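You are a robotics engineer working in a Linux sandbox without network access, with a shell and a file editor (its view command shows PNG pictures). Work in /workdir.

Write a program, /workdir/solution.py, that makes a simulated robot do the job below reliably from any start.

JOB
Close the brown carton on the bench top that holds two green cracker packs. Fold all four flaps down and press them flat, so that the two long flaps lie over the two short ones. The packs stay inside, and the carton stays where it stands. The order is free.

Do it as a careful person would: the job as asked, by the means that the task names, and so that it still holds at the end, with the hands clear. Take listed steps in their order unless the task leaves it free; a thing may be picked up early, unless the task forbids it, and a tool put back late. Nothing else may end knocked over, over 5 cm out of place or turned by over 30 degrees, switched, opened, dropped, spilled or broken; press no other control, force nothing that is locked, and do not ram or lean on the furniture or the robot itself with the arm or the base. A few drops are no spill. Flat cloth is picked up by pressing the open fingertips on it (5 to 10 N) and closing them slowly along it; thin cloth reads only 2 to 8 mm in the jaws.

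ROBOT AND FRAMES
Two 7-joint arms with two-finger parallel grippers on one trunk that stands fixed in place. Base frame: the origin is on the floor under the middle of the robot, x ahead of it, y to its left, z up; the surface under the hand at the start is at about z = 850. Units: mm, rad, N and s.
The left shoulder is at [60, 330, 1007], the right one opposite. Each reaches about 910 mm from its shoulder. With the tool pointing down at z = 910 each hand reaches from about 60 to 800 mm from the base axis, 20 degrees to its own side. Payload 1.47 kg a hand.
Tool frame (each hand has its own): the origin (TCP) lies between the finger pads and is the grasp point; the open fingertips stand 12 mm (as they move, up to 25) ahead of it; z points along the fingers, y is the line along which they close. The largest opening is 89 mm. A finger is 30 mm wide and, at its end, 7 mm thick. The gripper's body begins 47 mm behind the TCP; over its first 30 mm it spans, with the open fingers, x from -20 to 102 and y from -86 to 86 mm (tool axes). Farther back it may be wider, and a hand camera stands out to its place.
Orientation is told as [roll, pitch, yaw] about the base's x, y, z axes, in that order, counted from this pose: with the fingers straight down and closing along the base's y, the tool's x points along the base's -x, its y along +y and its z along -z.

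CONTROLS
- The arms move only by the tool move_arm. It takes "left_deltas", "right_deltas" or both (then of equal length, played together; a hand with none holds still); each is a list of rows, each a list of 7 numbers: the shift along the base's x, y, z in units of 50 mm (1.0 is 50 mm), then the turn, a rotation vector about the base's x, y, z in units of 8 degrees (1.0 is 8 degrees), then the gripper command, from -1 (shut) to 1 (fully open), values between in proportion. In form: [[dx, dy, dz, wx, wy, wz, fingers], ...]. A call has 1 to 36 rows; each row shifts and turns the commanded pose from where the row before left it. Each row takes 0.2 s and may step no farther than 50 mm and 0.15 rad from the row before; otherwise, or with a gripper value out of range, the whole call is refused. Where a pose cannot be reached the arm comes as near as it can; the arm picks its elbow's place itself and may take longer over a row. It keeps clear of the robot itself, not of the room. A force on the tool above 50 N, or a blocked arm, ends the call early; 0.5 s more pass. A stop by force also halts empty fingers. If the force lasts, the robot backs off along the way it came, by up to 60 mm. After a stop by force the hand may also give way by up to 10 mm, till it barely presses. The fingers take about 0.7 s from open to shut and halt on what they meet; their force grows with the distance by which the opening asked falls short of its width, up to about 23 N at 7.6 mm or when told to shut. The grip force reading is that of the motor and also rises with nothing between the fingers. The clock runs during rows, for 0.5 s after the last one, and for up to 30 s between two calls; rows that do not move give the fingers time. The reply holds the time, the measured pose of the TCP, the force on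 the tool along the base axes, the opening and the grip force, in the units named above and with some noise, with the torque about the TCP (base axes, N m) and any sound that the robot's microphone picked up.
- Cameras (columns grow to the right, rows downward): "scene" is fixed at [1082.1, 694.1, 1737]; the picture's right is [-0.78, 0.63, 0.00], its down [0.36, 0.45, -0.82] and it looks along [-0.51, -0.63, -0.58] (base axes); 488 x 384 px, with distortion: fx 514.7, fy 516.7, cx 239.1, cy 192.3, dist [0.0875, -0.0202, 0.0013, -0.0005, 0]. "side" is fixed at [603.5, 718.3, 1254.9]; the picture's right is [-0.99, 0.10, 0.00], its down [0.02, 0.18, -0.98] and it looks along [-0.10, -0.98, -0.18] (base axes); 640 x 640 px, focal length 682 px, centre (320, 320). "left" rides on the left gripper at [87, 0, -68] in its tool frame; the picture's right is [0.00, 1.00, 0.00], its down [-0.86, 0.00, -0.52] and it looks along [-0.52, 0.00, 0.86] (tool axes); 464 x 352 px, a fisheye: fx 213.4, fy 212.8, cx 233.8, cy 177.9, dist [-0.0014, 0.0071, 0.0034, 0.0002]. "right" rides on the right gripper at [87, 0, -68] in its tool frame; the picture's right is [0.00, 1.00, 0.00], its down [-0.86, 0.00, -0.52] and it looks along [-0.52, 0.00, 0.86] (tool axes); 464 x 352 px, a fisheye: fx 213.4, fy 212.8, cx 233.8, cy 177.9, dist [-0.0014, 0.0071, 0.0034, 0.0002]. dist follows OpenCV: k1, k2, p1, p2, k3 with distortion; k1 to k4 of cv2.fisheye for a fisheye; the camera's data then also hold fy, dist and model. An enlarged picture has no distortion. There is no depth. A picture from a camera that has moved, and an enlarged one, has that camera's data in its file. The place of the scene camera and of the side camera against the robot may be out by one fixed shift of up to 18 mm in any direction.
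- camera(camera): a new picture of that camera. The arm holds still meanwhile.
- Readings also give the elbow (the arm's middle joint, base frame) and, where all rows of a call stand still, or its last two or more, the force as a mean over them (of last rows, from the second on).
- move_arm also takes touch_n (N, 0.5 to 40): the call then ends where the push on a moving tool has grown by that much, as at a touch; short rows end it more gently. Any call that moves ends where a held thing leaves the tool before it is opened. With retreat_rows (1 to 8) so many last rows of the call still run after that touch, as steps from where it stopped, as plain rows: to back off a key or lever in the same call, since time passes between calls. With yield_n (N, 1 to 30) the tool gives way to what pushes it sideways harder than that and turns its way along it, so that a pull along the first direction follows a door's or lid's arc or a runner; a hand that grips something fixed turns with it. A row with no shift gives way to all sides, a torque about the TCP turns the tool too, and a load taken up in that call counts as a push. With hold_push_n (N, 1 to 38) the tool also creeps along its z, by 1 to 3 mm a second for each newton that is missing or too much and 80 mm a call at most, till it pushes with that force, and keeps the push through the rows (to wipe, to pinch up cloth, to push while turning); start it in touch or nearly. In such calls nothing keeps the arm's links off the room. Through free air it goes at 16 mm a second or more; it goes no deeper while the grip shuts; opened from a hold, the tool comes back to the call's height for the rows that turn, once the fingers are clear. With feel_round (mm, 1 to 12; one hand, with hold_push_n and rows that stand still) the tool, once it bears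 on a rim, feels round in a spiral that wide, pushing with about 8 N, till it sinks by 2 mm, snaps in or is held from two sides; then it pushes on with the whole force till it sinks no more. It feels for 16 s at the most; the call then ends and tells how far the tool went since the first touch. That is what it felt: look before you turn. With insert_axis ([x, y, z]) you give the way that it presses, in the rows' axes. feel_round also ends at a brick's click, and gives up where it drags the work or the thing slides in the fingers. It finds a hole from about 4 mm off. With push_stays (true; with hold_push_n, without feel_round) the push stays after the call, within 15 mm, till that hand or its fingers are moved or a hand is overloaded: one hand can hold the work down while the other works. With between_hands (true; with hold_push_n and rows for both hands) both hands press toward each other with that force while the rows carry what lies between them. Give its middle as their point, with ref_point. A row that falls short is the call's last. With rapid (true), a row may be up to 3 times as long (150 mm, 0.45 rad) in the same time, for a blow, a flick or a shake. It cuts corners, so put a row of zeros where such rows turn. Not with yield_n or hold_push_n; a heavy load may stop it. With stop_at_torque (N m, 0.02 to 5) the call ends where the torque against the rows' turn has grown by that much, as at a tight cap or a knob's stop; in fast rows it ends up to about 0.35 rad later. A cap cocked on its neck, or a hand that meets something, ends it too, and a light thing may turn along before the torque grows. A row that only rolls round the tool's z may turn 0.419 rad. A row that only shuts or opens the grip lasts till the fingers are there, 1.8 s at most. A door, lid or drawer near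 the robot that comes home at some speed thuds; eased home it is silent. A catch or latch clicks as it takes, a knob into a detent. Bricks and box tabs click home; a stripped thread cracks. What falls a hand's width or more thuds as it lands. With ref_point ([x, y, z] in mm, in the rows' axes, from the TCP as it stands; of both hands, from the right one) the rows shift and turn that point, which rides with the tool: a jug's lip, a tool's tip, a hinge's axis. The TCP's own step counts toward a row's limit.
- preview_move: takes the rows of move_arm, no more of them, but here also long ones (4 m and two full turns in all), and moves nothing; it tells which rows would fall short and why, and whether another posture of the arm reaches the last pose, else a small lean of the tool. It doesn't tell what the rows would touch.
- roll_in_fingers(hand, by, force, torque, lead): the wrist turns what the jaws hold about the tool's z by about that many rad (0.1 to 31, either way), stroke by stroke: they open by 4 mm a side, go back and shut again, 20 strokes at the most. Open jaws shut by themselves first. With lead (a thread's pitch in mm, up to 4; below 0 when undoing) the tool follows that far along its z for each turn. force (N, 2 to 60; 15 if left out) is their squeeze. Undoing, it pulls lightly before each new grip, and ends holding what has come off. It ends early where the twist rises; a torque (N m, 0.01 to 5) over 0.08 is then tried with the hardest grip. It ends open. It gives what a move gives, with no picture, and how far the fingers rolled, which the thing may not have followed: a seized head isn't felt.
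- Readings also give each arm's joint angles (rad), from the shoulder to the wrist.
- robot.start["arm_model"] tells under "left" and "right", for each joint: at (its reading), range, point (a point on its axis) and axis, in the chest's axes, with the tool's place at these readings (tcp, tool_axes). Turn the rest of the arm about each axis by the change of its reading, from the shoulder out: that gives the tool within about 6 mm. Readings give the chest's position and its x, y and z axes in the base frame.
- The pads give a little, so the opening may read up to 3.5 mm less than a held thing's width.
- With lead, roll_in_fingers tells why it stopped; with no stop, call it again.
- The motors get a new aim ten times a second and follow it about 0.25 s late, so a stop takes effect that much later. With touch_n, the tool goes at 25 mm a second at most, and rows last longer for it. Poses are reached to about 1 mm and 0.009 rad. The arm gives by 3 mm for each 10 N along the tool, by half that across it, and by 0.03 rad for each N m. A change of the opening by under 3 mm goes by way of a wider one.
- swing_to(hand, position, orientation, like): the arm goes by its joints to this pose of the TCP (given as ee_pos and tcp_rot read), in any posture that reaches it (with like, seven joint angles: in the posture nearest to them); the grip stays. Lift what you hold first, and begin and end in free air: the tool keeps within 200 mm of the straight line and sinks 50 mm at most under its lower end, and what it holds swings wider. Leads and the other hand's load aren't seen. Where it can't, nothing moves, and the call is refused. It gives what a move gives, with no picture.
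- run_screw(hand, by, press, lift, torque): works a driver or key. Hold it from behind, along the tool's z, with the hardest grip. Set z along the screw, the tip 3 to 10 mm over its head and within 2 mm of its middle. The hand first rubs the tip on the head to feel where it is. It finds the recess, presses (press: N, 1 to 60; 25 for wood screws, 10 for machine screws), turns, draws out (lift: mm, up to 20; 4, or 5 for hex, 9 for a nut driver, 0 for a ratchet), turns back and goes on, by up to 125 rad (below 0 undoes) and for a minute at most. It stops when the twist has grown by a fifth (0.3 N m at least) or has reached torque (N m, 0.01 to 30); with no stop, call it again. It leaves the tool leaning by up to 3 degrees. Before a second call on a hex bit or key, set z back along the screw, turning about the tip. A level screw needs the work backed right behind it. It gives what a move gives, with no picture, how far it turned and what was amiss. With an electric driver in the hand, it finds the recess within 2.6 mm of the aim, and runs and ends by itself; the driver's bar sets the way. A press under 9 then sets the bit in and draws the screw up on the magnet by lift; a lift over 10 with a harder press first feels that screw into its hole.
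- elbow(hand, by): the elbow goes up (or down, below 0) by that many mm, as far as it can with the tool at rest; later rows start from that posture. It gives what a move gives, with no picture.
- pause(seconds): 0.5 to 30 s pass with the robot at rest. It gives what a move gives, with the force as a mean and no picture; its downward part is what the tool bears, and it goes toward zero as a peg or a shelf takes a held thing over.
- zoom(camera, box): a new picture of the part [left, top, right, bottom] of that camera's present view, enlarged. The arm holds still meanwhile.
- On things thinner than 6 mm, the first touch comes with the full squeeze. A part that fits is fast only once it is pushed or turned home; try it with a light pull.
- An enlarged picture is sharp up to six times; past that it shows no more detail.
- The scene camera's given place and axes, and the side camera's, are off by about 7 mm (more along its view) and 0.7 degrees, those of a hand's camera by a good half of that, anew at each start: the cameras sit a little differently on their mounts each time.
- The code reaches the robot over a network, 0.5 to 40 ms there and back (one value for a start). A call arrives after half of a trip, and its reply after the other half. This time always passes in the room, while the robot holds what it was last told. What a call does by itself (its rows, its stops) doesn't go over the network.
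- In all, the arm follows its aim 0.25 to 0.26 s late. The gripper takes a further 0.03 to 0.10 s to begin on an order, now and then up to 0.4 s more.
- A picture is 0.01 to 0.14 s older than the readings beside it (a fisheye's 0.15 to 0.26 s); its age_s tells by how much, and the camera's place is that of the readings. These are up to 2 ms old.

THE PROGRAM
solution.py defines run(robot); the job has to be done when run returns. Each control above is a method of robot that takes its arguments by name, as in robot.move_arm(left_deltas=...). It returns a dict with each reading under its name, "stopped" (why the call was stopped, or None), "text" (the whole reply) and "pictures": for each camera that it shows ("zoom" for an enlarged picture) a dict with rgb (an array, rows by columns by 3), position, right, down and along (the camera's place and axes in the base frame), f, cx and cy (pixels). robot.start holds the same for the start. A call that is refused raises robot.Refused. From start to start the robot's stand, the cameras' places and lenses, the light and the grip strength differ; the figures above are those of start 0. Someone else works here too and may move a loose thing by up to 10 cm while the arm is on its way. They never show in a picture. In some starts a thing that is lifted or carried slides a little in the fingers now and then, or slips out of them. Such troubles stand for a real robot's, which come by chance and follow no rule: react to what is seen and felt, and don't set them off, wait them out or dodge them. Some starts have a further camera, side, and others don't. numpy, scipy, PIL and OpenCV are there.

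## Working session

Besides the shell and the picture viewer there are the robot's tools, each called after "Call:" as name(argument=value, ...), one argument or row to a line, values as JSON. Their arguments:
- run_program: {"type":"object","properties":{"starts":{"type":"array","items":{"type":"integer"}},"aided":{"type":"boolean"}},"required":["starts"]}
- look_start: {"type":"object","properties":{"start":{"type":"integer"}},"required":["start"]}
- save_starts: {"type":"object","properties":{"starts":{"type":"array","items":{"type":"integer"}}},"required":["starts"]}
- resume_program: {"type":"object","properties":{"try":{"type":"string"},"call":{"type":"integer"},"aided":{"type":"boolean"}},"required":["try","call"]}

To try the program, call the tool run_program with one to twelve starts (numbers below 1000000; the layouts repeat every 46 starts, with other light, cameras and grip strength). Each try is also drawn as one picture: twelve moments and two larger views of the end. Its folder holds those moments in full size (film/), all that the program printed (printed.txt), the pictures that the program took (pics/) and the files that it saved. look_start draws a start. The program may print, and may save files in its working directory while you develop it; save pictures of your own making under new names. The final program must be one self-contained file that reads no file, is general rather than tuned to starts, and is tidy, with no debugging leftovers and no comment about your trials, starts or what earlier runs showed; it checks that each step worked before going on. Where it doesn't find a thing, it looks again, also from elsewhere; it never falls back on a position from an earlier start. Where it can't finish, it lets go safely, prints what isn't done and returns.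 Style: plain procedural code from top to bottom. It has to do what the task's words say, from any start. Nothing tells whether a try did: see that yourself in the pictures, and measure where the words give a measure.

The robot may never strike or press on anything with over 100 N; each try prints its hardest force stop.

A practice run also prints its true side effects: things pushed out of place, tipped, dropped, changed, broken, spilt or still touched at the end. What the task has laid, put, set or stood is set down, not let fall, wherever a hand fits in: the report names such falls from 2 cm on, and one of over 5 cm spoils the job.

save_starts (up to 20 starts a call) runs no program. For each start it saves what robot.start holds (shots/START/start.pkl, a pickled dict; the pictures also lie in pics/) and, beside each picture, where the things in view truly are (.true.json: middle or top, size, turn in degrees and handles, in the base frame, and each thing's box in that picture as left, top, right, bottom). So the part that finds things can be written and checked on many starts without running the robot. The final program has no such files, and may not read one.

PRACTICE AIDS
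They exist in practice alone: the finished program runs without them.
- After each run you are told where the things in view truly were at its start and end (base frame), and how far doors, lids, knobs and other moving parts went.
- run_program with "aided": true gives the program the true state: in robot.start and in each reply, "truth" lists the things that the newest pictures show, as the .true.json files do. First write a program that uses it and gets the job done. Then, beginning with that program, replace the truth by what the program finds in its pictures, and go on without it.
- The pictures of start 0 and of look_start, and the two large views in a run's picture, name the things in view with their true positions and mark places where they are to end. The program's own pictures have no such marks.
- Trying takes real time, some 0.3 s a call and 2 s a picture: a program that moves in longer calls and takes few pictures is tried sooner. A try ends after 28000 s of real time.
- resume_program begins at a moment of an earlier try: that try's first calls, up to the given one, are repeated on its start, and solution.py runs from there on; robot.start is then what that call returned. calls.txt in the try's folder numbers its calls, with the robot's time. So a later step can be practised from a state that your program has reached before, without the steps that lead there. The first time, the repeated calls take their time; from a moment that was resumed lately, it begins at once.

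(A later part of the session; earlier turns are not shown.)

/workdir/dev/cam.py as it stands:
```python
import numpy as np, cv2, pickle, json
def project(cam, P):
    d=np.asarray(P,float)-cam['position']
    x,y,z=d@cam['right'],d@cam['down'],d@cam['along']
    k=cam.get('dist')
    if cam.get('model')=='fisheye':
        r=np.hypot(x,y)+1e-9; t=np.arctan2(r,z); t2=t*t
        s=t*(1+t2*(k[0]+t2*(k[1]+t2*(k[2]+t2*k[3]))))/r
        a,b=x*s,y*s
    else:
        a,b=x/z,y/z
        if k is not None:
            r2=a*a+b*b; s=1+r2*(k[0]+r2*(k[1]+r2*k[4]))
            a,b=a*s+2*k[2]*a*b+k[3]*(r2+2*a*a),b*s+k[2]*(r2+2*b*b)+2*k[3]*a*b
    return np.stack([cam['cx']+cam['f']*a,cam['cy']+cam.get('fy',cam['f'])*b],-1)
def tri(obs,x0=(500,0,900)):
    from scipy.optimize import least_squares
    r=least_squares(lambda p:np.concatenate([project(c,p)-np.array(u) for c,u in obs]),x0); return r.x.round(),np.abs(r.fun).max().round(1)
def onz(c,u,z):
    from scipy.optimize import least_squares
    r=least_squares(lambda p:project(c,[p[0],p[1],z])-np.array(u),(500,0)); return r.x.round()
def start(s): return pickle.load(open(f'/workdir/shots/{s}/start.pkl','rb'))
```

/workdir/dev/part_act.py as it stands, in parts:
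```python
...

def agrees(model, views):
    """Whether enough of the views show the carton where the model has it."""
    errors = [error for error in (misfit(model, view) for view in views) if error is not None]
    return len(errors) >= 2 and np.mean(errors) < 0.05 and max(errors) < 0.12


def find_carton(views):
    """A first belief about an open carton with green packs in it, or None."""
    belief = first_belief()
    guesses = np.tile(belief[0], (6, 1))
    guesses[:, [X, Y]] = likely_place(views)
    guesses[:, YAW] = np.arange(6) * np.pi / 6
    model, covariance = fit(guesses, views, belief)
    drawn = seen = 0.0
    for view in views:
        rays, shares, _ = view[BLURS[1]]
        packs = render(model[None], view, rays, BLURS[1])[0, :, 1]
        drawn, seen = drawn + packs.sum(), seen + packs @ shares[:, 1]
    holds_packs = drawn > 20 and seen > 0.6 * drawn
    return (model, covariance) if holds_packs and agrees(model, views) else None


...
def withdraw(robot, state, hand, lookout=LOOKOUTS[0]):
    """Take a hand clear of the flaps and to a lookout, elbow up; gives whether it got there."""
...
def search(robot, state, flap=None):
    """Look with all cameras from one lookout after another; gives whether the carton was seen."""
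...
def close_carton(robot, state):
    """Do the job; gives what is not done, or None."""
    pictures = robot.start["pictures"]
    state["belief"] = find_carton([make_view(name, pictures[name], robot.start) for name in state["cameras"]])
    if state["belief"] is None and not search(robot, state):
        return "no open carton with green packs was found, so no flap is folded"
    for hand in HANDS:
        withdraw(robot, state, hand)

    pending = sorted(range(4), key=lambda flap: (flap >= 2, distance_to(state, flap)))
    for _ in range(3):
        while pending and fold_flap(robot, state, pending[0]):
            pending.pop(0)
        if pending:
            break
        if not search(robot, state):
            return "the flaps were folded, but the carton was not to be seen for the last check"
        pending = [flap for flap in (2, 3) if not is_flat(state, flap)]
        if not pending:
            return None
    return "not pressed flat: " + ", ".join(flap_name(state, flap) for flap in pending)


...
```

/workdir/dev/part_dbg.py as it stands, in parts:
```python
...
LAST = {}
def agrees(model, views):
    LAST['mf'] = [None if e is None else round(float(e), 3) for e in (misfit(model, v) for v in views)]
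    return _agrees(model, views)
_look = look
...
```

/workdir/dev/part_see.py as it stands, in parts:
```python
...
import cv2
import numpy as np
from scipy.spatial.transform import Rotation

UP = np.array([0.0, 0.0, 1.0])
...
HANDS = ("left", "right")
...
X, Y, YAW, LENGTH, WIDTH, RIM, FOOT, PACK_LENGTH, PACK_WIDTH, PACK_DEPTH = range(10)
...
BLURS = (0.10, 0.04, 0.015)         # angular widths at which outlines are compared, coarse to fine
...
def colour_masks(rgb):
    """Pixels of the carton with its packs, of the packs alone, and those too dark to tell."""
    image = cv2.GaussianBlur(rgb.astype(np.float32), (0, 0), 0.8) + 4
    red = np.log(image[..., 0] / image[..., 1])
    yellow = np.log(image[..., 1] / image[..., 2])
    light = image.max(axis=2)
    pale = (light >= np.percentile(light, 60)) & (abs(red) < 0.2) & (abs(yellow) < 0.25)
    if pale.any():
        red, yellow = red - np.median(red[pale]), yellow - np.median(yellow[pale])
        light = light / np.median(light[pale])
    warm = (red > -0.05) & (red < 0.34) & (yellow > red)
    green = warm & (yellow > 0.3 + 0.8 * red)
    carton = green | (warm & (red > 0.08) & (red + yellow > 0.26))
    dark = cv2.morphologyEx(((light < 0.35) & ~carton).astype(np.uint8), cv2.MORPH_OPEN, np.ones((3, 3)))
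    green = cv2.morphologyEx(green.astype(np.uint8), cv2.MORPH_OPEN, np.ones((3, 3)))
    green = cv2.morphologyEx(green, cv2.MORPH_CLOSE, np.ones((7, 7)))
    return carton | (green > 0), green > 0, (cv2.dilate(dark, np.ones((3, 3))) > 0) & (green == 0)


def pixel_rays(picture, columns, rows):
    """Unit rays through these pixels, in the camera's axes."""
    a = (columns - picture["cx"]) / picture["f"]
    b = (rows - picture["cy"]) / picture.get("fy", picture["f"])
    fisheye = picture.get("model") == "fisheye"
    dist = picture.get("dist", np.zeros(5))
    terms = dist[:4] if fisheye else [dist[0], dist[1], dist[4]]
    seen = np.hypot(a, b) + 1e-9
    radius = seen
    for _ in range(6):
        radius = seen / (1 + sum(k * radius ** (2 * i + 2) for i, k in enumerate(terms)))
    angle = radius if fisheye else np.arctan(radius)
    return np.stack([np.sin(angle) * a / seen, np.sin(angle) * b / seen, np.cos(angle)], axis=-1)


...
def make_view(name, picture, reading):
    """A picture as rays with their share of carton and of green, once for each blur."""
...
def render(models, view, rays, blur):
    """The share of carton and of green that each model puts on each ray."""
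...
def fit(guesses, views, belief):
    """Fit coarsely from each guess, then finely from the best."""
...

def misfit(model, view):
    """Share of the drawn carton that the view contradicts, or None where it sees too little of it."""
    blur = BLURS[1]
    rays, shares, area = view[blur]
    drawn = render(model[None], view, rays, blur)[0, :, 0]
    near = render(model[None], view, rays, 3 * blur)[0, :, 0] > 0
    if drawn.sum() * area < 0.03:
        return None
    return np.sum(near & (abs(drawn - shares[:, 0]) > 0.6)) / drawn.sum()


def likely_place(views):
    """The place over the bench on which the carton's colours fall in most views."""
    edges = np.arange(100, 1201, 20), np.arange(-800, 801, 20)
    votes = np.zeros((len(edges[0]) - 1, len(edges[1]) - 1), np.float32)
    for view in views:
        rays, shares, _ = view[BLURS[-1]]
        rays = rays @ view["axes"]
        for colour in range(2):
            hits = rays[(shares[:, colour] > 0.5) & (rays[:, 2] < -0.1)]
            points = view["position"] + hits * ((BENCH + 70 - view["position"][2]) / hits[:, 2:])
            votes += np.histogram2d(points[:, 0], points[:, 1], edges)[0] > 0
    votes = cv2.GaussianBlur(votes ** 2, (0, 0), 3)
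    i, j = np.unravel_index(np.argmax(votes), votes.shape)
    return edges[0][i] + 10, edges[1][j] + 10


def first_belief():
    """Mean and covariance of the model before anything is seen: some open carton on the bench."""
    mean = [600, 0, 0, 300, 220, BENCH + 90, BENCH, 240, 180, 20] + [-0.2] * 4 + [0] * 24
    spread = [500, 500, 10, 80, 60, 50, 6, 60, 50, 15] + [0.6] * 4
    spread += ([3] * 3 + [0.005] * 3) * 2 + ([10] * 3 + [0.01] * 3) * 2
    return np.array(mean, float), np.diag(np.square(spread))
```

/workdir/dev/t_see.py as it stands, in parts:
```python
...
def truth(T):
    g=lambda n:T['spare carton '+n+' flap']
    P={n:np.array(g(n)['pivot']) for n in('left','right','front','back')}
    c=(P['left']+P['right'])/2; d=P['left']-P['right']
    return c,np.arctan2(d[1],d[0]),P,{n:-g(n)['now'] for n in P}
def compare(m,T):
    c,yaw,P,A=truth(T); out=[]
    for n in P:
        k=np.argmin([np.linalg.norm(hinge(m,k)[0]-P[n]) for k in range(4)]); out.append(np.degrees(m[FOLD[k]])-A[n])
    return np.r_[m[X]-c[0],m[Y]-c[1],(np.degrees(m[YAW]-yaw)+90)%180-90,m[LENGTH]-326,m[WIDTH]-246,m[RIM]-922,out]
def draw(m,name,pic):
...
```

View /workdir/runs/014_start28/film.png

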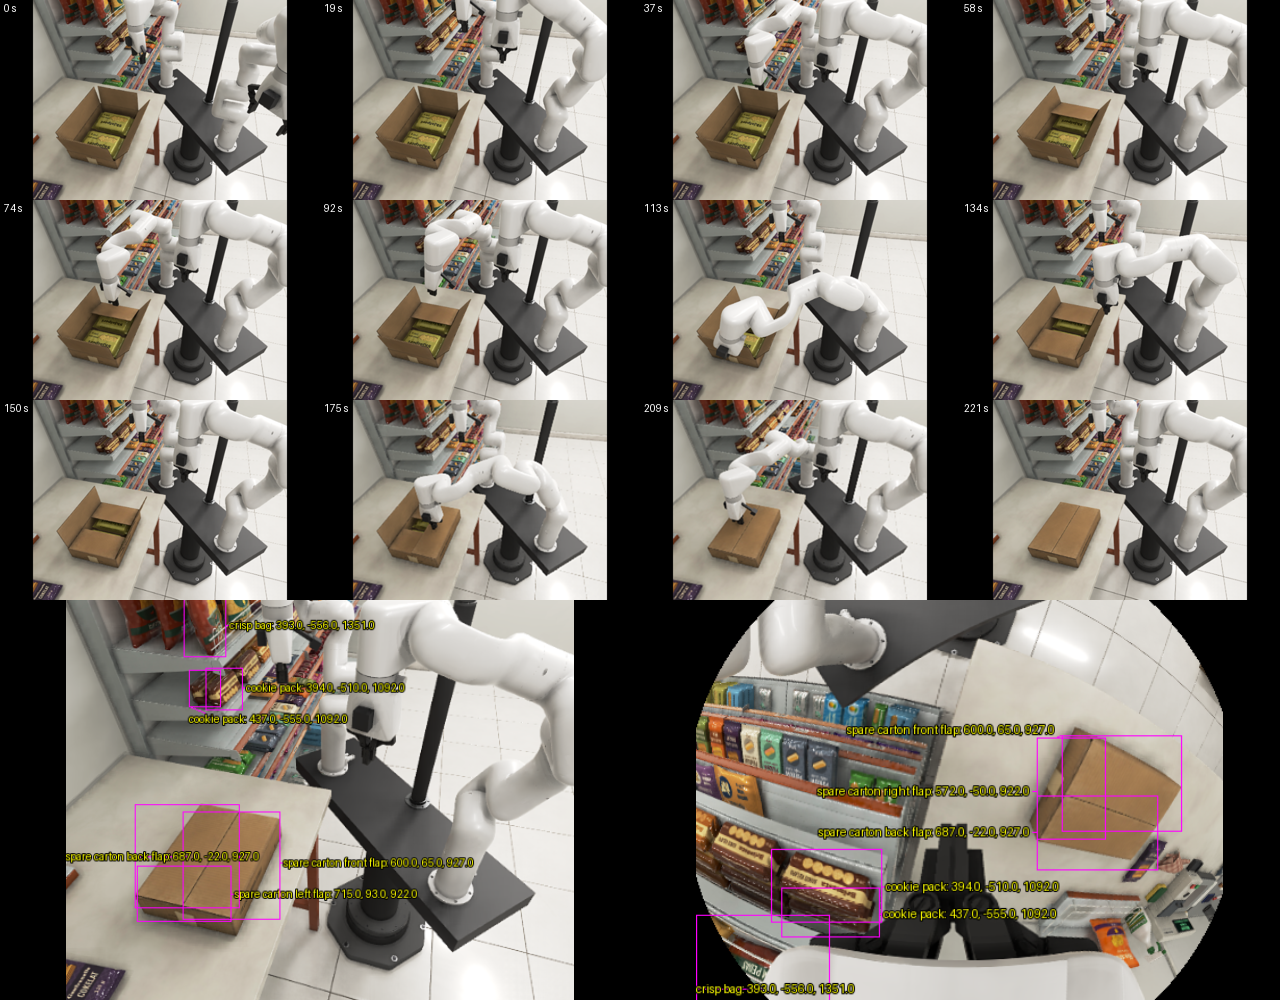

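```bash
cd /workdir; python3 - <<'EOF'
p='dev/part_act.py'
s=open(p).read()
old='''    if state["belief"] is None and not search(robot, state):
        return "no open carton with green packs was found, so no flap is folded"
    for hand in HANDS:
        withdraw(robot, state, hand)
'''
new='''    if not search(robot, state):
        return "no open carton with green packs is to be seen, so no flap is folded"
'''
assert old in s
s=s.replace(old,new)
open(p,'w').write(s)
EOF
cat dev/t_see.py
```

```text
import sys,time,glob,json,pickle
from part_see import *
from cam import start,project
def truth(T):
    g=lambda n:T['spare carton '+n+' flap']
    P={n:np.array(g(n)['pivot']) for n in('left','right','front','back')}
    c=(P['left']+P['right'])/2; d=P['left']-P['right']
    return c,np.arctan2(d[1],d[0]),P,{n:-g(n)['now'] for n in P}
def compare(m,T):
    c,yaw,P,A=truth(T); out=[]
    for n in P:
        k=np.argmin([np.linalg.norm(hinge(m,k)[0]-P[n]) for k in range(4)]); out.append(np.degrees(m[FOLD[k]])-A[n])
    return np.r_[m[X]-c[0],m[Y]-c[1],(np.degrees(m[YAW]-yaw)+90)%180-90,m[LENGTH]-326,m[WIDTH]-246,m[RIM]-922,out]
def draw(m,name,pic):
    im=pic['rgb'][:,:,::-1].copy(); ca,gr,dk=colour_masks(pic['rgb'])
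    im[ca]=im[ca]*.6+np.array([0,0,100]); im[gr]=im[gr]*.6+np.array([0,100,0]); im[dk]=im[dk]*.6+np.array([100,0,0])
    ax=np.array([pic['right'],pic['down'],pic['along']]); mt=m[MOUNT[name]]
    for q in faces(m[None])[0]:
        pts=np.concatenate([np.linspace(q[i],q[(i+1)%4],12) for i in range(4)])
        c=(pts-pic['position'])@ax.T-mt[:3]; c=c+np.cross(mt[3:],c)
        cv2.polylines(im,[(project(pic,c@ax+pic['position'])*8).astype(np.int32)],True,(255,255,0),1,cv2.LINE_AA,3)
    return cv2.resize(im,(464,352),interpolation=cv2.INTER_AREA)
if __name__=='__main__':
    np.set_printoptions(linewidth=200,suppress=True)
    cams=sys.argv[1].split(','); E=[]; ims=[]
    for s in range(int(sys.argv[2]),int(sys.argv[3])):
        d=start(s); T={}
        for f in glob.glob(f'../shots/{s}/pics/*.true.json'):
            for t in json.load(open(f))['things']: T[t['name']]=t
        t0=time.time()
        views=[make_view(n,d['pictures'][n],d) for n in cams]
        b=first_belief(); G=np.tile(b[0],(6,1)); G[:,[X,Y]]=likely_place(views); G[:,YAW]=np.arange(6)*np.pi/6
        m,C=fit(G,views,b); e=compare(m,T); E.append(e)
        mf=[misfit(m,v) for v in views]
        if len(sys.argv)>4 or abs(e[:6]).max()>10 or abs(e[6:]).max()>6: print(s,e.round(1),m[6:10].round(),[x if x is None else round(float(x),3) for x in mf],'%.1fs'%(time.time()-t0),np.sqrt(np.diag(C))[[0,1,5]].round(1))
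        ims.append(np.hstack([draw(m,n,d['pictures'][n]) for n in cams]))
    E=np.array(E); print('mean',E.mean(0).round(1)); print('std',E.std(0).round(1)); print('max',abs(E).max(0).round(1))
    cv2.imwrite('m1.png',np.vstack(ims[:3]))
```

Call:
save_starts(
  starts=[300,301,302,303,304,305,306,307,308,309,310,311,312,313,314,315,316,317,318,319],
)

```text
shots/300: start.pkl, pics/000_scene.true.json, pics/000_right.true.json, pics/000_left.true.json, pics/000_side.true.json
shots/301: start.pkl, pics/000_scene.true.json, pics/000_right.true.json, pics/000_left.true.json, pics/000_side.true.json
shots/302: start.pkl, pics/000_scene.true.json, pics/000_right.true.json, pics/000_left.true.json, pics/000_side.true.json
shots/303: start.pkl, pics/000_scene.true.json, pics/000_right.true.json, pics/000_left.true.json, pics/000_side.true.json
shots/304: start.pkl, pics/000_scene.true.json, pics/000_right.true.json, pics/000_left.true.json, pics/000_side.true.json
shots/305: start.pkl, pics/000_scene.true.json, pics/000_right.true.json, pics/000_left.true.json, pics/000_side.true.json
shots/306: start.pkl, pics/000_scene.true.json, pics/000_right.true.json, pics/000_left.true.json, pics/000_side.true.json
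shots/307: start.pkl, pics/000_scene.true.json, pics/000_right.true.json, pics/000_left.true.json, pics/000_side.true.json
shots/308: start.pkl, pics/000_scene.true.json, pics/000_right.true.json, pics/000_left.true.json, pics/000_side.true.json
shots/309: start.pkl, pics/000_scene.true.json, pics/000_right.true.json, pics/000_left.true.json, pics/000_side.true.json
shots/310: start.pkl, pics/000_scene.true.json, pics/000_right.true.json, pics/000_left.true.json, pics/000_side.true.json
shots/311: start.pkl, pics/000_scene.true.json, pics/000_right.true.json, pics/000_left.true.json, pics/000_side.true.json
shots/312: start.pkl, pics/000_scene.true.json, pics/000_right.true.json, pics/000_left.true.json, pics/000_side.true.json
shots/313: start.pkl, pics/000_scene.true.json, pics/000_right.true.json, pics/000_left.true.json, pics/000_side.true.json
shots/314: start.pkl, pics/000_scene.true.json, pics/000_right.true.json, pics/000_left.true.json, pics/000_side.true.json
shots/315: start.pkl, pics/000_scene.true.json, pics/000_right.true.json, pics/000_left.true.json, pics/000_side.true.json
shots/316: start.pkl, pics/000_scene.true.json, pics/000_right.true.json, pics/000_left.true.json, pics/000_side.true.json
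shots/317: start.pkl, pics/000_scene.true.json, pics/000_right.true.json, pics/000_left.true.json, pics/000_side.true.json
shots/318: start.pkl, pics/000_scene.true.json, pics/000_right.true.json, pics/000_left.true.json, pics/000_side.true.json
shots/319: start.pkl, pics/000_scene.true.json, pics/000_right.true.json, pics/000_left.true.json, pics/000_side.true.json
```

Call:
save_starts(
  starts=[5320,5321,5322,5323,5324,5325,5326,5327,5328,5329,5330,5331,5332,5333,5334,5335,5336,5337,5338,5339],
)

```text
shots/5320: start.pkl, pics/000_scene.true.json, pics/000_right.true.json, pics/000_left.true.json, pics/000_side.true.json
shots/5321: start.pkl, pics/000_scene.true.json, pics/000_right.true.json, pics/000_left.true.json, pics/000_side.true.json
shots/5322: start.pkl, pics/000_scene.true.json, pics/000_right.true.json, pics/000_left.true.json, pics/000_side.true.json
shots/5323: start.pkl, pics/000_scene.true.json, pics/000_right.true.json, pics/000_left.true.json, pics/000_side.true.json
shots/5324: start.pkl, pics/000_scene.true.json, pics/000_right.true.json, pics/000_left.true.json, pics/000_side.true.json
shots/5325: start.pkl, pics/000_scene.true.json, pics/000_right.true.json, pics/000_left.true.json, pics/000_side.true.json
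shots/5326: start.pkl, pics/000_scene.true.json, pics/000_right.true.json, pics/000_left.true.json, pics/000_side.true.json
shots/5327: start.pkl, pics/000_scene.true.json, pics/000_right.true.json, pics/000_left.true.json, pics/000_side.true.json
shots/5328: start.pkl, pics/000_scene.true.json, pics/000_right.true.json, pics/000_left.true.json, pics/000_side.true.json
shots/5329: start.pkl, pics/000_scene.true.json, pics/000_right.true.json, pics/000_left.true.json, pics/000_side.true.json
shots/5330: start.pkl, pics/000_scene.true.json, pics/000_right.true.json, pics/000_left.true.json, pics/000_side.true.json
shots/5331: start.pkl, pics/000_scene.true.json, pics/000_right.true.json, pics/000_left.true.json, pics/000_side.true.json
shots/5332: start.pkl, pics/000_scene.true.json, pics/000_right.true.json, pics/000_left.true.json, pics/000_side.true.json
shots/5333: start.pkl, pics/000_scene.true.json, pics/000_right.true.json, pics/000_left.true.json, pics/000_side.true.json
shots/5334: start.pkl, pics/000_scene.true.json, pics/000_right.true.json, pics/000_left.true.json, pics/000_side.true.json
shots/5335: start.pkl, pics/000_scene.true.json, pics/000_right.true.json, pics/000_left.true.json, pics/000_side.true.json
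shots/5336: start.pkl, pics/000_scene.true.json, pics/000_right.true.json, pics/000_left.true.json, pics/000_side.true.json
shots/5337: start.pkl, pics/000_scene.true.json, pics/000_right.true.json, pics/000_left.true.json, pics/000_side.true.json
shots/5338: start.pkl, pics/000_scene.true.json, pics/000_right.true.json, pics/000_left.true.json, pics/000_side.true.json
shots/5339: start.pkl, pics/000_scene.true.json, pics/000_right.true.json, pics/000_left.true.json, pics/000_side.true.json
```

Call:
save_starts(
  starts=[70340,70341,70342,70343,70344,70345,70346,70347,70348,70349,70350,70351,70352,70353,70354,70355,70356,70357,70358,70359],
)

```text
shots/70340: start.pkl, pics/000_scene.true.json, pics/000_right.true.json, pics/000_left.true.json, pics/000_side.true.json
shots/70341: start.pkl, pics/000_scene.true.json, pics/000_right.true.json, pics/000_left.true.json, pics/000_side.true.json
shots/70342: start.pkl, pics/000_scene.true.json, pics/000_right.true.json, pics/000_left.true.json, pics/000_side.true.json
shots/70343: start.pkl, pics/000_scene.true.json, pics/000_right.true.json, pics/000_left.true.json, pics/000_side.true.json
shots/70344: start.pkl, pics/000_scene.true.json, pics/000_right.true.json, pics/000_left.true.json, pics/000_side.true.json
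shots/70345: start.pkl, pics/000_scene.true.json, pics/000_right.true.json, pics/000_left.true.json, pics/000_side.true.json
shots/70346: start.pkl, pics/000_scene.true.json, pics/000_right.true.json, pics/000_left.true.json, pics/000_side.true.json
shots/70347: start.pkl, pics/000_scene.true.json, pics/000_right.true.json, pics/000_left.true.json, pics/000_side.true.json
shots/70348: start.pkl, pics/000_scene.true.json, pics/000_right.true.json, pics/000_left.true.json, pics/000_side.true.json
shots/70349: start.pkl, pics/000_scene.true.json, pics/000_right.true.json, pics/000_left.true.json, pics/000_side.true.json
shots/70350: start.pkl, pics/000_scene.true.json, pics/000_right.true.json, pics/000_left.true.json, pics/000_side.true.json
shots/70351: start.pkl, pics/000_scene.true.json, pics/000_right.true.json, pics/000_left.true.json, pics/000_side.true.json
shots/70352: start.pkl, pics/000_scene.true.json, pics/000_right.true.json, pics/000_left.true.json, pics/000_side.true.json
shots/70353: start.pkl, pics/000_scene.true.json, pics/000_right.true.json, pics/000_left.true.json, pics/000_side.true.json
shots/70354: start.pkl, pics/000_scene.true.json, pics/000_right.true.json, pics/000_left.true.json, pics/000_side.true.json
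shots/70355: start.pkl, pics/000_scene.true.json, pics/000_right.true.json, pics/000_left.true.json, pics/000_side.true.json
shots/70356: start.pkl, pics/000_scene.true.json, pics/000_right.true.json, pics/000_left.true.json, pics/000_side.true.json
shots/70357: start.pkl, pics/000_scene.true.json, pics/000_right.true.json, pics/000_left.true.json, pics/000_side.true.json
shots/70358: start.pkl, pics/000_scene.true.json, pics/000_right.true.json, pics/000_left.true.json, pics/000_side.true.json
shots/70359: start.pkl, pics/000_scene.true.json, pics/000_right.true.json, pics/000_left.true.json, pics/000_side.true.json
```

Call:
save_starts(
  starts=[900360,900361,900362,900363,900364,900365,900366,900367,900368,900369,900370,900371,900372,900373,900374,900375,900376,900377,900378,900379],
)

```text
shots/900360: start.pkl, pics/000_scene.true.json, pics/000_right.true.json, pics/000_left.true.json, pics/000_side.true.json
shots/900361: start.pkl, pics/000_scene.true.json, pics/000_right.true.json, pics/000_left.true.json, pics/000_side.true.json
shots/900362: start.pkl, pics/000_scene.true.json, pics/000_right.true.json, pics/000_left.true.json, pics/000_side.true.json
shots/900363: start.pkl, pics/000_scene.true.json, pics/000_right.true.json, pics/000_left.true.json, pics/000_side.true.json
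shots/900364: start.pkl, pics/000_scene.true.json, pics/000_right.true.json, pics/000_left.true.json, pics/000_side.true.json
shots/900365: start.pkl, pics/000_scene.true.json, pics/000_right.true.json, pics/000_left.true.json, pics/000_side.true.json
shots/900366: start.pkl, pics/000_scene.true.json, pics/000_right.true.json, pics/000_left.true.json, pics/000_side.true.json
shots/900367: start.pkl, pics/000_scene.true.json, pics/000_right.true.json, pics/000_left.true.json, pics/000_side.true.json
shots/900368: start.pkl, pics/000_scene.true.json, pics/000_right.true.json, pics/000_left.true.json, pics/000_side.true.json
shots/900369: start.pkl, pics/000_scene.true.json, pics/000_right.true.json, pics/000_left.true.json, pics/000_side.true.json
shots/900370: start.pkl, pics/000_scene.true.json, pics/000_right.true.json, pics/000_left.true.json, pics/000_side.true.json
shots/900371: start.pkl, pics/000_scene.true.json, pics/000_right.true.json, pics/000_left.true.json, pics/000_side.true.json
shots/900372: start.pkl, pics/000_scene.true.json, pics/000_right.true.json, pics/000_left.true.json, pics/000_side.true.json
shots/900373: start.pkl, pics/000_scene.true.json, pics/000_right.true.json, pics/000_left.true.json, pics/000_side.true.json
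shots/900374: start.pkl, pics/000_scene.true.json, pics/000_right.true.json, pics/000_left.true.json, pics/000_side.true.json
shots/900375: start.pkl, pics/000_scene.true.json, pics/000_right.true.json, pics/000_left.true.json, pics/000_side.true.json
shots/900376: start.pkl, pics/000_scene.true.json, pics/000_right.true.json, pics/000_left.true.json, pics/000_side.true.json
shots/900377: start.pkl, pics/000_scene.true.json, pics/000_right.true.json, pics/000_left.true.json, pics/000_side.true.json
shots/900378: start.pkl, pics/000_scene.true.json, pics/000_right.true.json, pics/000_left.true.json, pics/000_side.true.json
shots/900379: start.pkl, pics/000_scene.true.json, pics/000_right.true.json, pics/000_left.true.json, pics/000_side.true.json
```

```bash
cd /workdir/dev; cat part_see.py part_act.py > whole.py; cat > t_find.py <<'EOF'
import sys,glob,json,os
from whole import *
from cam import start
from t_see import compare, truth
np.set_printoptions(linewidth=200,suppress=True)
cams=sys.argv[1].split(','); E=[]; MF=[]; places=set()
for s in sorted(int(n) for n in os.listdir('../shots') if int(n)>=60):
    d=start(s); T={}
    for f in glob.glob(f'../shots/{s}/pics/*.true.json'):
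        for t in json.load(open(f))['things']: T[t['name']]=t
    views=[make_view(n,d['pictures'][n],d) for n in cams]
    b=find_carton(views)
    try: places.add(tuple((truth(T)[0]/5).round()*5))
    except KeyError: print(s,'no truth'); continue
    if b is None: print(s,'NOT FOUND'); continue
    e=compare(b[0],T); E.append(e); mf=[misfit(b[0],v) or 0 for v in views]; MF.append(mf)
    if abs(e[:6]).max()>11 or abs(e[6:]).max()>6 or max(mf)>.05: print(s,e.round(1),np.round(mf,3))
E=np.array(E); print(len(E),'mean',E.mean(0).round(1)); print('std',E.std(0).round(1)); print('max',abs(E).max(0).round(1)); print(np.max(MF,0).round(3), places)
EOF
(OMP_NUM_THREADS=1 python3 t_find.py left,right,scene > f3.txt 2>&1 &) ; OMP_NUM_THREADS=1 timeout 560 python3 t_find.py left,right,scene,side > f4.txt 2>&1; cat f3.txt; echo; cat f4.txt
```

```text
303 [-6.6  0.2 -0.  -2.  -5.3  5.3  0.5 -0.3  0.1 -1.6] [0.001 0.001 0.108]
314 [ 1.6 -1.5  0.1 -1.8 -5.2  0.7  3.4  0.5  0.3 -1.1] [0.004 0.001 0.102]
5324 NOT FOUND
5326 [-2.9 -4.2 -0.2 -4.  -6.1  2.5  0.9 -0.  -0.2 -1.5] [0.002 0.    0.11 ]
5329 [-5.4 -0.3 -0.2 -1.9 -6.6  3.8  4.9  0.4  0.6 -0.7] [0.004 0.001 0.075]
5334 [-6.  -5.4 -0.3 -6.8 -8.5  3.2  0.8 -0.4 -0.3 -0.8] [0.001 0.001 0.111]
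70342 [ -3.5   0.1  -0.2  -2.6  -9.6   6.9   0.    0.3  -1.9 -16.2] [0.002 0.002 0.004]
70349 [-0.6  1.4 -0.3 -2.7 -6.1 -0.1  0.7 -0.2 -0.2 -0.9] [0.    0.001 0.104]
900362 NOT FOUND
900374 [-11.8  -1.9  -0.1  -2.9  -7.2   4.7   0.3   0.8   0.1  -2.1] [0.012 0.    0.004]
78 mean [-1.5 -0.7 -0.1 -2.  -5.5  0.9  0.9 -0.  -0.2 -1.8]
std [3.2 2.6 0.2 2.  1.7 3.1 1.1 0.4 0.7 1.8]
max [11.8  6.   0.7  7.1  9.9  9.9  5.4  1.1  3.5 16.2]
[0.012 0.003 0.111] {(np.float64(650.0), np.float64(25.0), np.float64(920.0)), (np.float64(615.0), np.float64(-10.0), np.float64(920.0)), (np.float64(650.0), np.float64(-45.0), np.float64(920.0))}

303 [-7.4 -0.3 -0.1 -3.1 -6.   5.5  0.2 -0.3  0.1 -1.7] [0.001 0.001 0.108 0.007]
314 [ 1.9 -1.2  0.1 -1.7 -4.8 -0.   2.8  0.5  0.4 -1. ] [0.004 0.001 0.102 0.003]
5324 NOT FOUND
5326 [-0.6 -3.  -0.2 -1.4 -4.4 -0.   1.  -0.  -0.1 -1.4] [0.002 0.    0.11  0.008]
5329 [-3.4 -0.3 -0.3 -2.6 -5.3  2.1  0.4  0.5  0.5 -0.6] [0.004 0.001 0.078 0.003]
5334 [-4.  -4.6 -0.3 -5.  -7.1  1.5  0.8 -0.4 -0.3 -0.7] [0.001 0.001 0.111 0.   ]
70349 [-0.6  1.5 -0.3 -2.7 -6.2 -0.5  0.7 -0.2 -0.3 -1.1] [0.    0.001 0.104 0.01 ]
900362 NOT FOUND
78 mean [-1.1 -0.7 -0.1 -1.6 -4.9  0.2  0.8 -0.  -0.1 -1.3]
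std [2.9 2.4 0.2 1.6 1.2 2.8 0.9 0.4 0.5 0.6]
max [10.1  6.   0.6  5.1  8.3  8.1  4.8  0.8  1.6  3. ]
[0.012 0.003 0.111 0.05 ] {(np.float64(650.0), np.float64(25.0), np.float64(920.0)), (np.float64(615.0), np.float64(-10.0), np.float64(920.0)), (np.float64(650.0), np.float64(-45.0), np.float64(920.0))}
```

```bash
cd /workdir/dev; cat > t_show.py <<'EOF'
import sys
from whole import *
from cam import start
from t_see import draw
rows=[]
for s in map(int,sys.argv[1:]):
    d=start(s); cams=['left','right','scene']
    views=[make_view(n,d['pictures'][n],d) for n in cams]
    b=first_belief(); G=np.tile(b[0],(6,1)); G[:,[X,Y]]=likely_place(views); G[:,YAW]=np.arange(6)*np.pi/6
    m,C=fit(G,views,b); print(s,m[:14].round(2),[misfit(m,v) for v in views])
    p=d['pictures']['scene']
    rows.append(np.hstack([cv2.resize(p['rgb'][:,:,::-1],(464,352)),draw(m,'scene',p),draw(m,'right',d['pictures']['right'])]))
cv2.imwrite('m1.png',np.vstack(rows))
EOF
python3 t_show.py 5324 900362 303 5326
```

```text
5324 [ 6.1187e+02 -7.4400e+00  7.9000e-01  3.2198e+02  2.3830e+02  9.2690e+02
  8.5285e+02  2.6724e+02  2.1334e+02  2.9950e+01 -1.0000e-01 -9.0000e-02
 -6.3000e-01 -9.0000e-02] [np.float64(0.0016129195274177286), np.float64(0.0017667541596740736), np.float64(0.12216453172335805)]
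900362 [ 6.4087e+02  2.0410e+01  7.8000e-01  3.1976e+02  2.3930e+02  9.2358e+02
  8.4915e+02  2.6195e+02  2.1452e+02  2.8720e+01 -1.0000e-01 -7.0000e-02
 -6.2000e-01 -9.0000e-02] [np.float64(0.0020864818542045333), np.float64(0.0011892463789828576), np.float64(0.13532438697300994)]
303 [ 6.4193e+02 -4.3760e+01  7.9000e-01  3.2404e+02  2.4069e+02  9.2727e+02
  8.5452e+02  2.7460e+02  2.1818e+02  2.7940e+01 -1.1000e-01 -9.0000e-02
 -6.1000e-01 -1.0000e-01] [np.float64(0.0012245829343635057), np.float64(0.0005282717607403543), np.float64(0.10838606326777936)]
5326 [ 6.1055e+02 -1.2720e+01  7.8000e-01  3.2204e+02  2.3995e+02  9.2449e+02
  8.5290e+02  2.6635e+02  2.1245e+02  2.9270e+01 -1.1000e-01 -9.0000e-02
 -6.2000e-01 -1.0000e-01] [np.float64(0.0015944377375177636), np.float64(0.0), np.float64(0.11016113832803703)]
```

View /workdir/dev/m1.png

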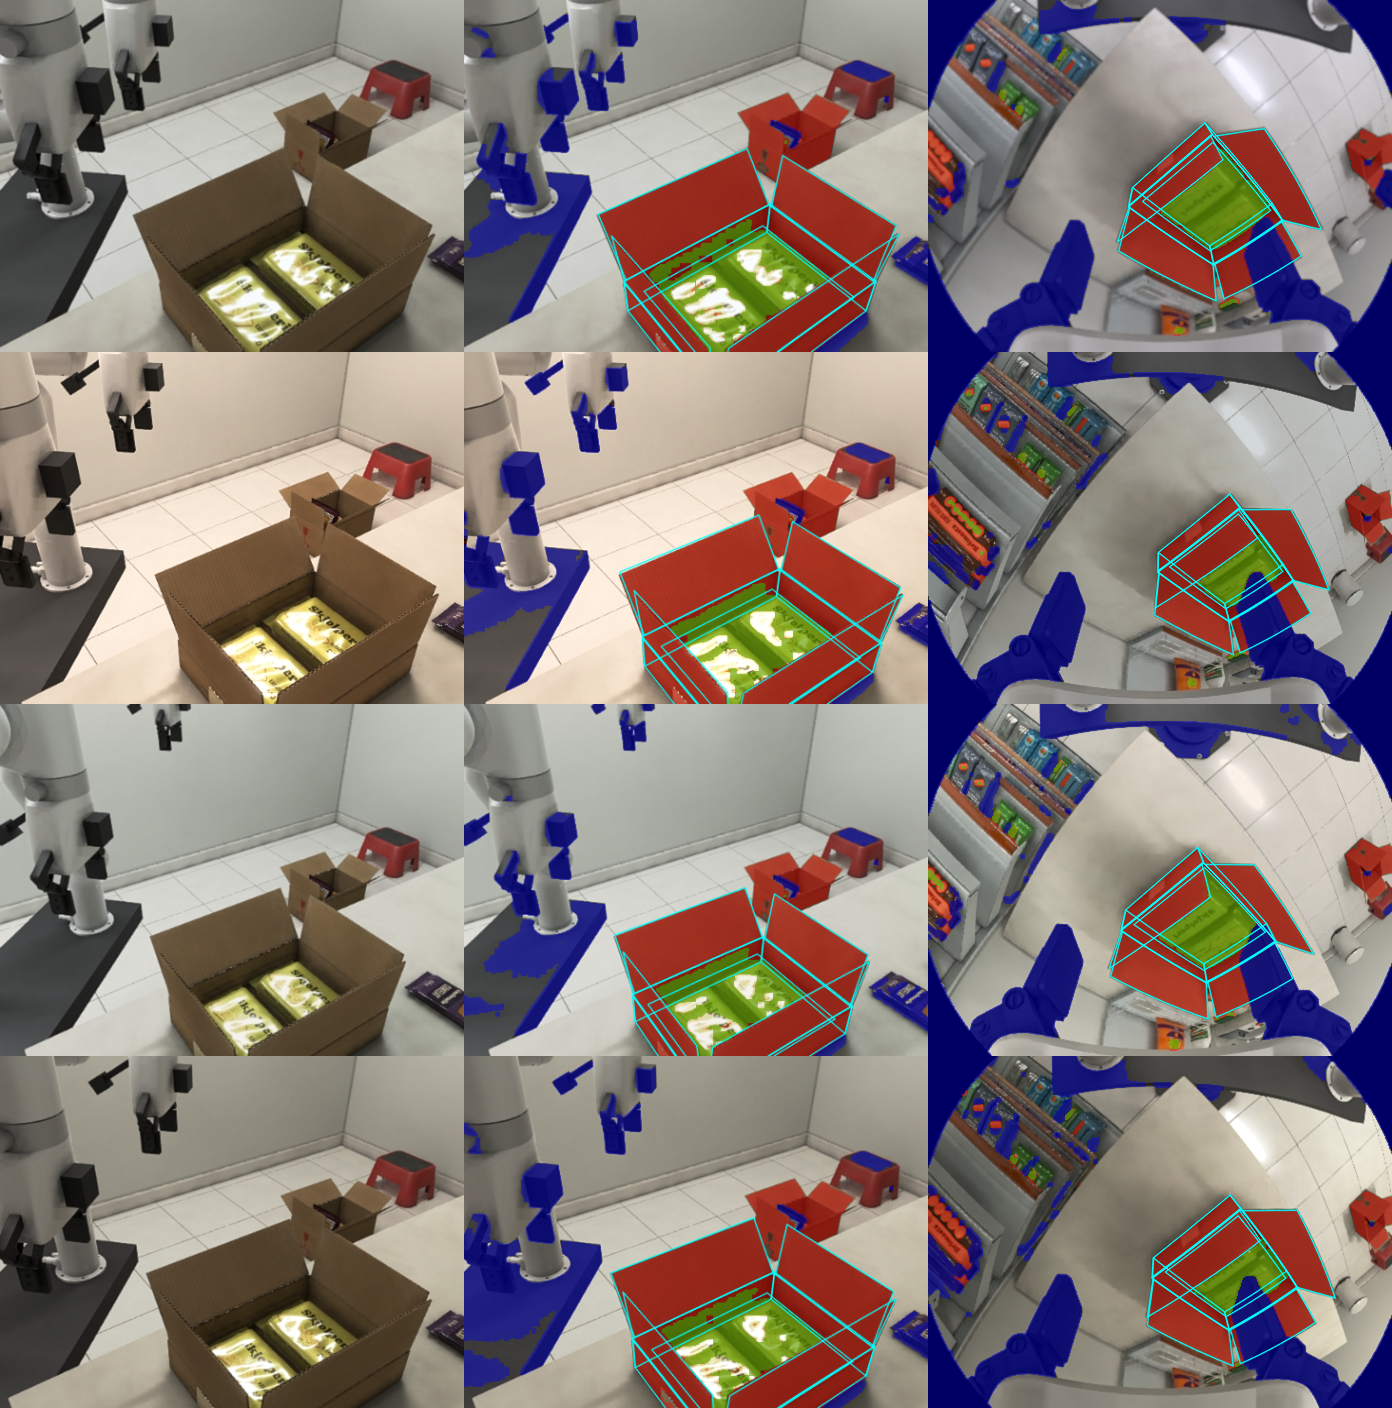

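```bash
cd /workdir; python3 - <<'EOF'
p='dev/part_see.py'
s=open(p).read()
s=s.replace('''import numpy as np
from scipy.spatial''','''import numpy as np
from scipy.ndimage import binary_fill_holes
from scipy.spatial''')
s=s.replace('''of the packs alone, and those too dark to tell."""''','''of the packs alone, and those too dark or shiny to tell."""''')
old=s[s.index('    green = cv2.morphologyEx(green, cv2.MORPH_CLOSE'):s.index('def pixel_rays')]
new='''    green = cv2.morphologyEx(green, cv2.MORPH_CLOSE, np.ones((7, 7))) > 0
    carton |= green
    glare = binary_fill_holes(carton) & ~carton & (light > 1)
    return carton, green, glare | ((cv2.dilate(dark, np.ones((3, 3))) > 0) & ~green)


'''
s=s.replace(old,new)
old=s[s.index('def misfit'):s.index('def likely_place')]
new='''def overlap(model, view):
    """Solid angles of the drawn carton that the view can see, and that it contradicts."""
    blur = BLURS[1]
    rays, shares, area = view[blur]
    drawn = render(model[None], view, rays, blur)[0, :, 0]
    near = render(model[None], view, rays, 3 * blur)[0, :, 0] > 0
    return area * drawn.sum(), area * np.sum(near & (abs(drawn - shares[:, 0]) > 0.6))


'''
s=s.replace(old,new)
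open(p,'w').write(s)
p='dev/part_act.py'
s=open(p).read()
old=s[s.index('def agrees'):s.index('def find_carton')]
new='''def agrees(model, views):
    """Whether at least two views see the carton, and see it where the model has it."""
    seen, wrong = np.array([overlap(model, view) for view in views]).T
    return np.sum(seen > 0.03) >= 2 and wrong.sum() < 0.06 * seen.sum()


'''
s=s.replace(old,new)
open(p,'w').write(s)
p='dev/part_dbg.py'
s=open(p).read()
old=s[s.index("    LAST['mf'] ="):s.index("    return _agrees")]
s=s.replace(old,"    o = np.array([overlap(model, v) for v in views]); LAST['mf'] = '%.3f' % (o[:, 1].sum() / max(o[:, 0].sum(), 1e-9)) + ' ' + ' '.join('%.3f/%.2f' % (w, a) for a, w in o)\n")
open(p,'w').write(s)
p='dev/t_see.py'
s=open(p).read()
s=s.replace("def truth(T):","def misfit(m,v):\n    a,w=overlap(m,v); return None if a<0.03 else w/a\ndef truth(T):")
open(p,'w').write(s)
for p in ('dev/t_find.py','dev/t_show.py'):
    s=open(p).read().replace("from t_see import ","from t_see import misfit, "); open(p,'w').write(s)
EOF
cat dev/part_see.py dev/part_act.py > dev/whole.py; cd dev; python3 t_show.py 5324 900362 303 5326 | grep -o "\[np.*"; cd ..; cat dev/part_see.py dev/part_act.py dev/part_dbg.py > solution.py
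```

```text
[np.float64(0.0016129270283234143), np.float64(0.0017667574355118203), np.float64(0.06870289709177228)]
[np.float64(0.0020865301787814975), np.float64(0.0011893522034397107), np.float64(0.08490306010244579)]
[np.float64(0.001224636714382568), np.float64(0.000528247137756162), np.float64(0.06436982670663968)]
[np.float64(0.0015944847098712325), np.float64(0.0), np.float64(0.07361631598848163)]
```

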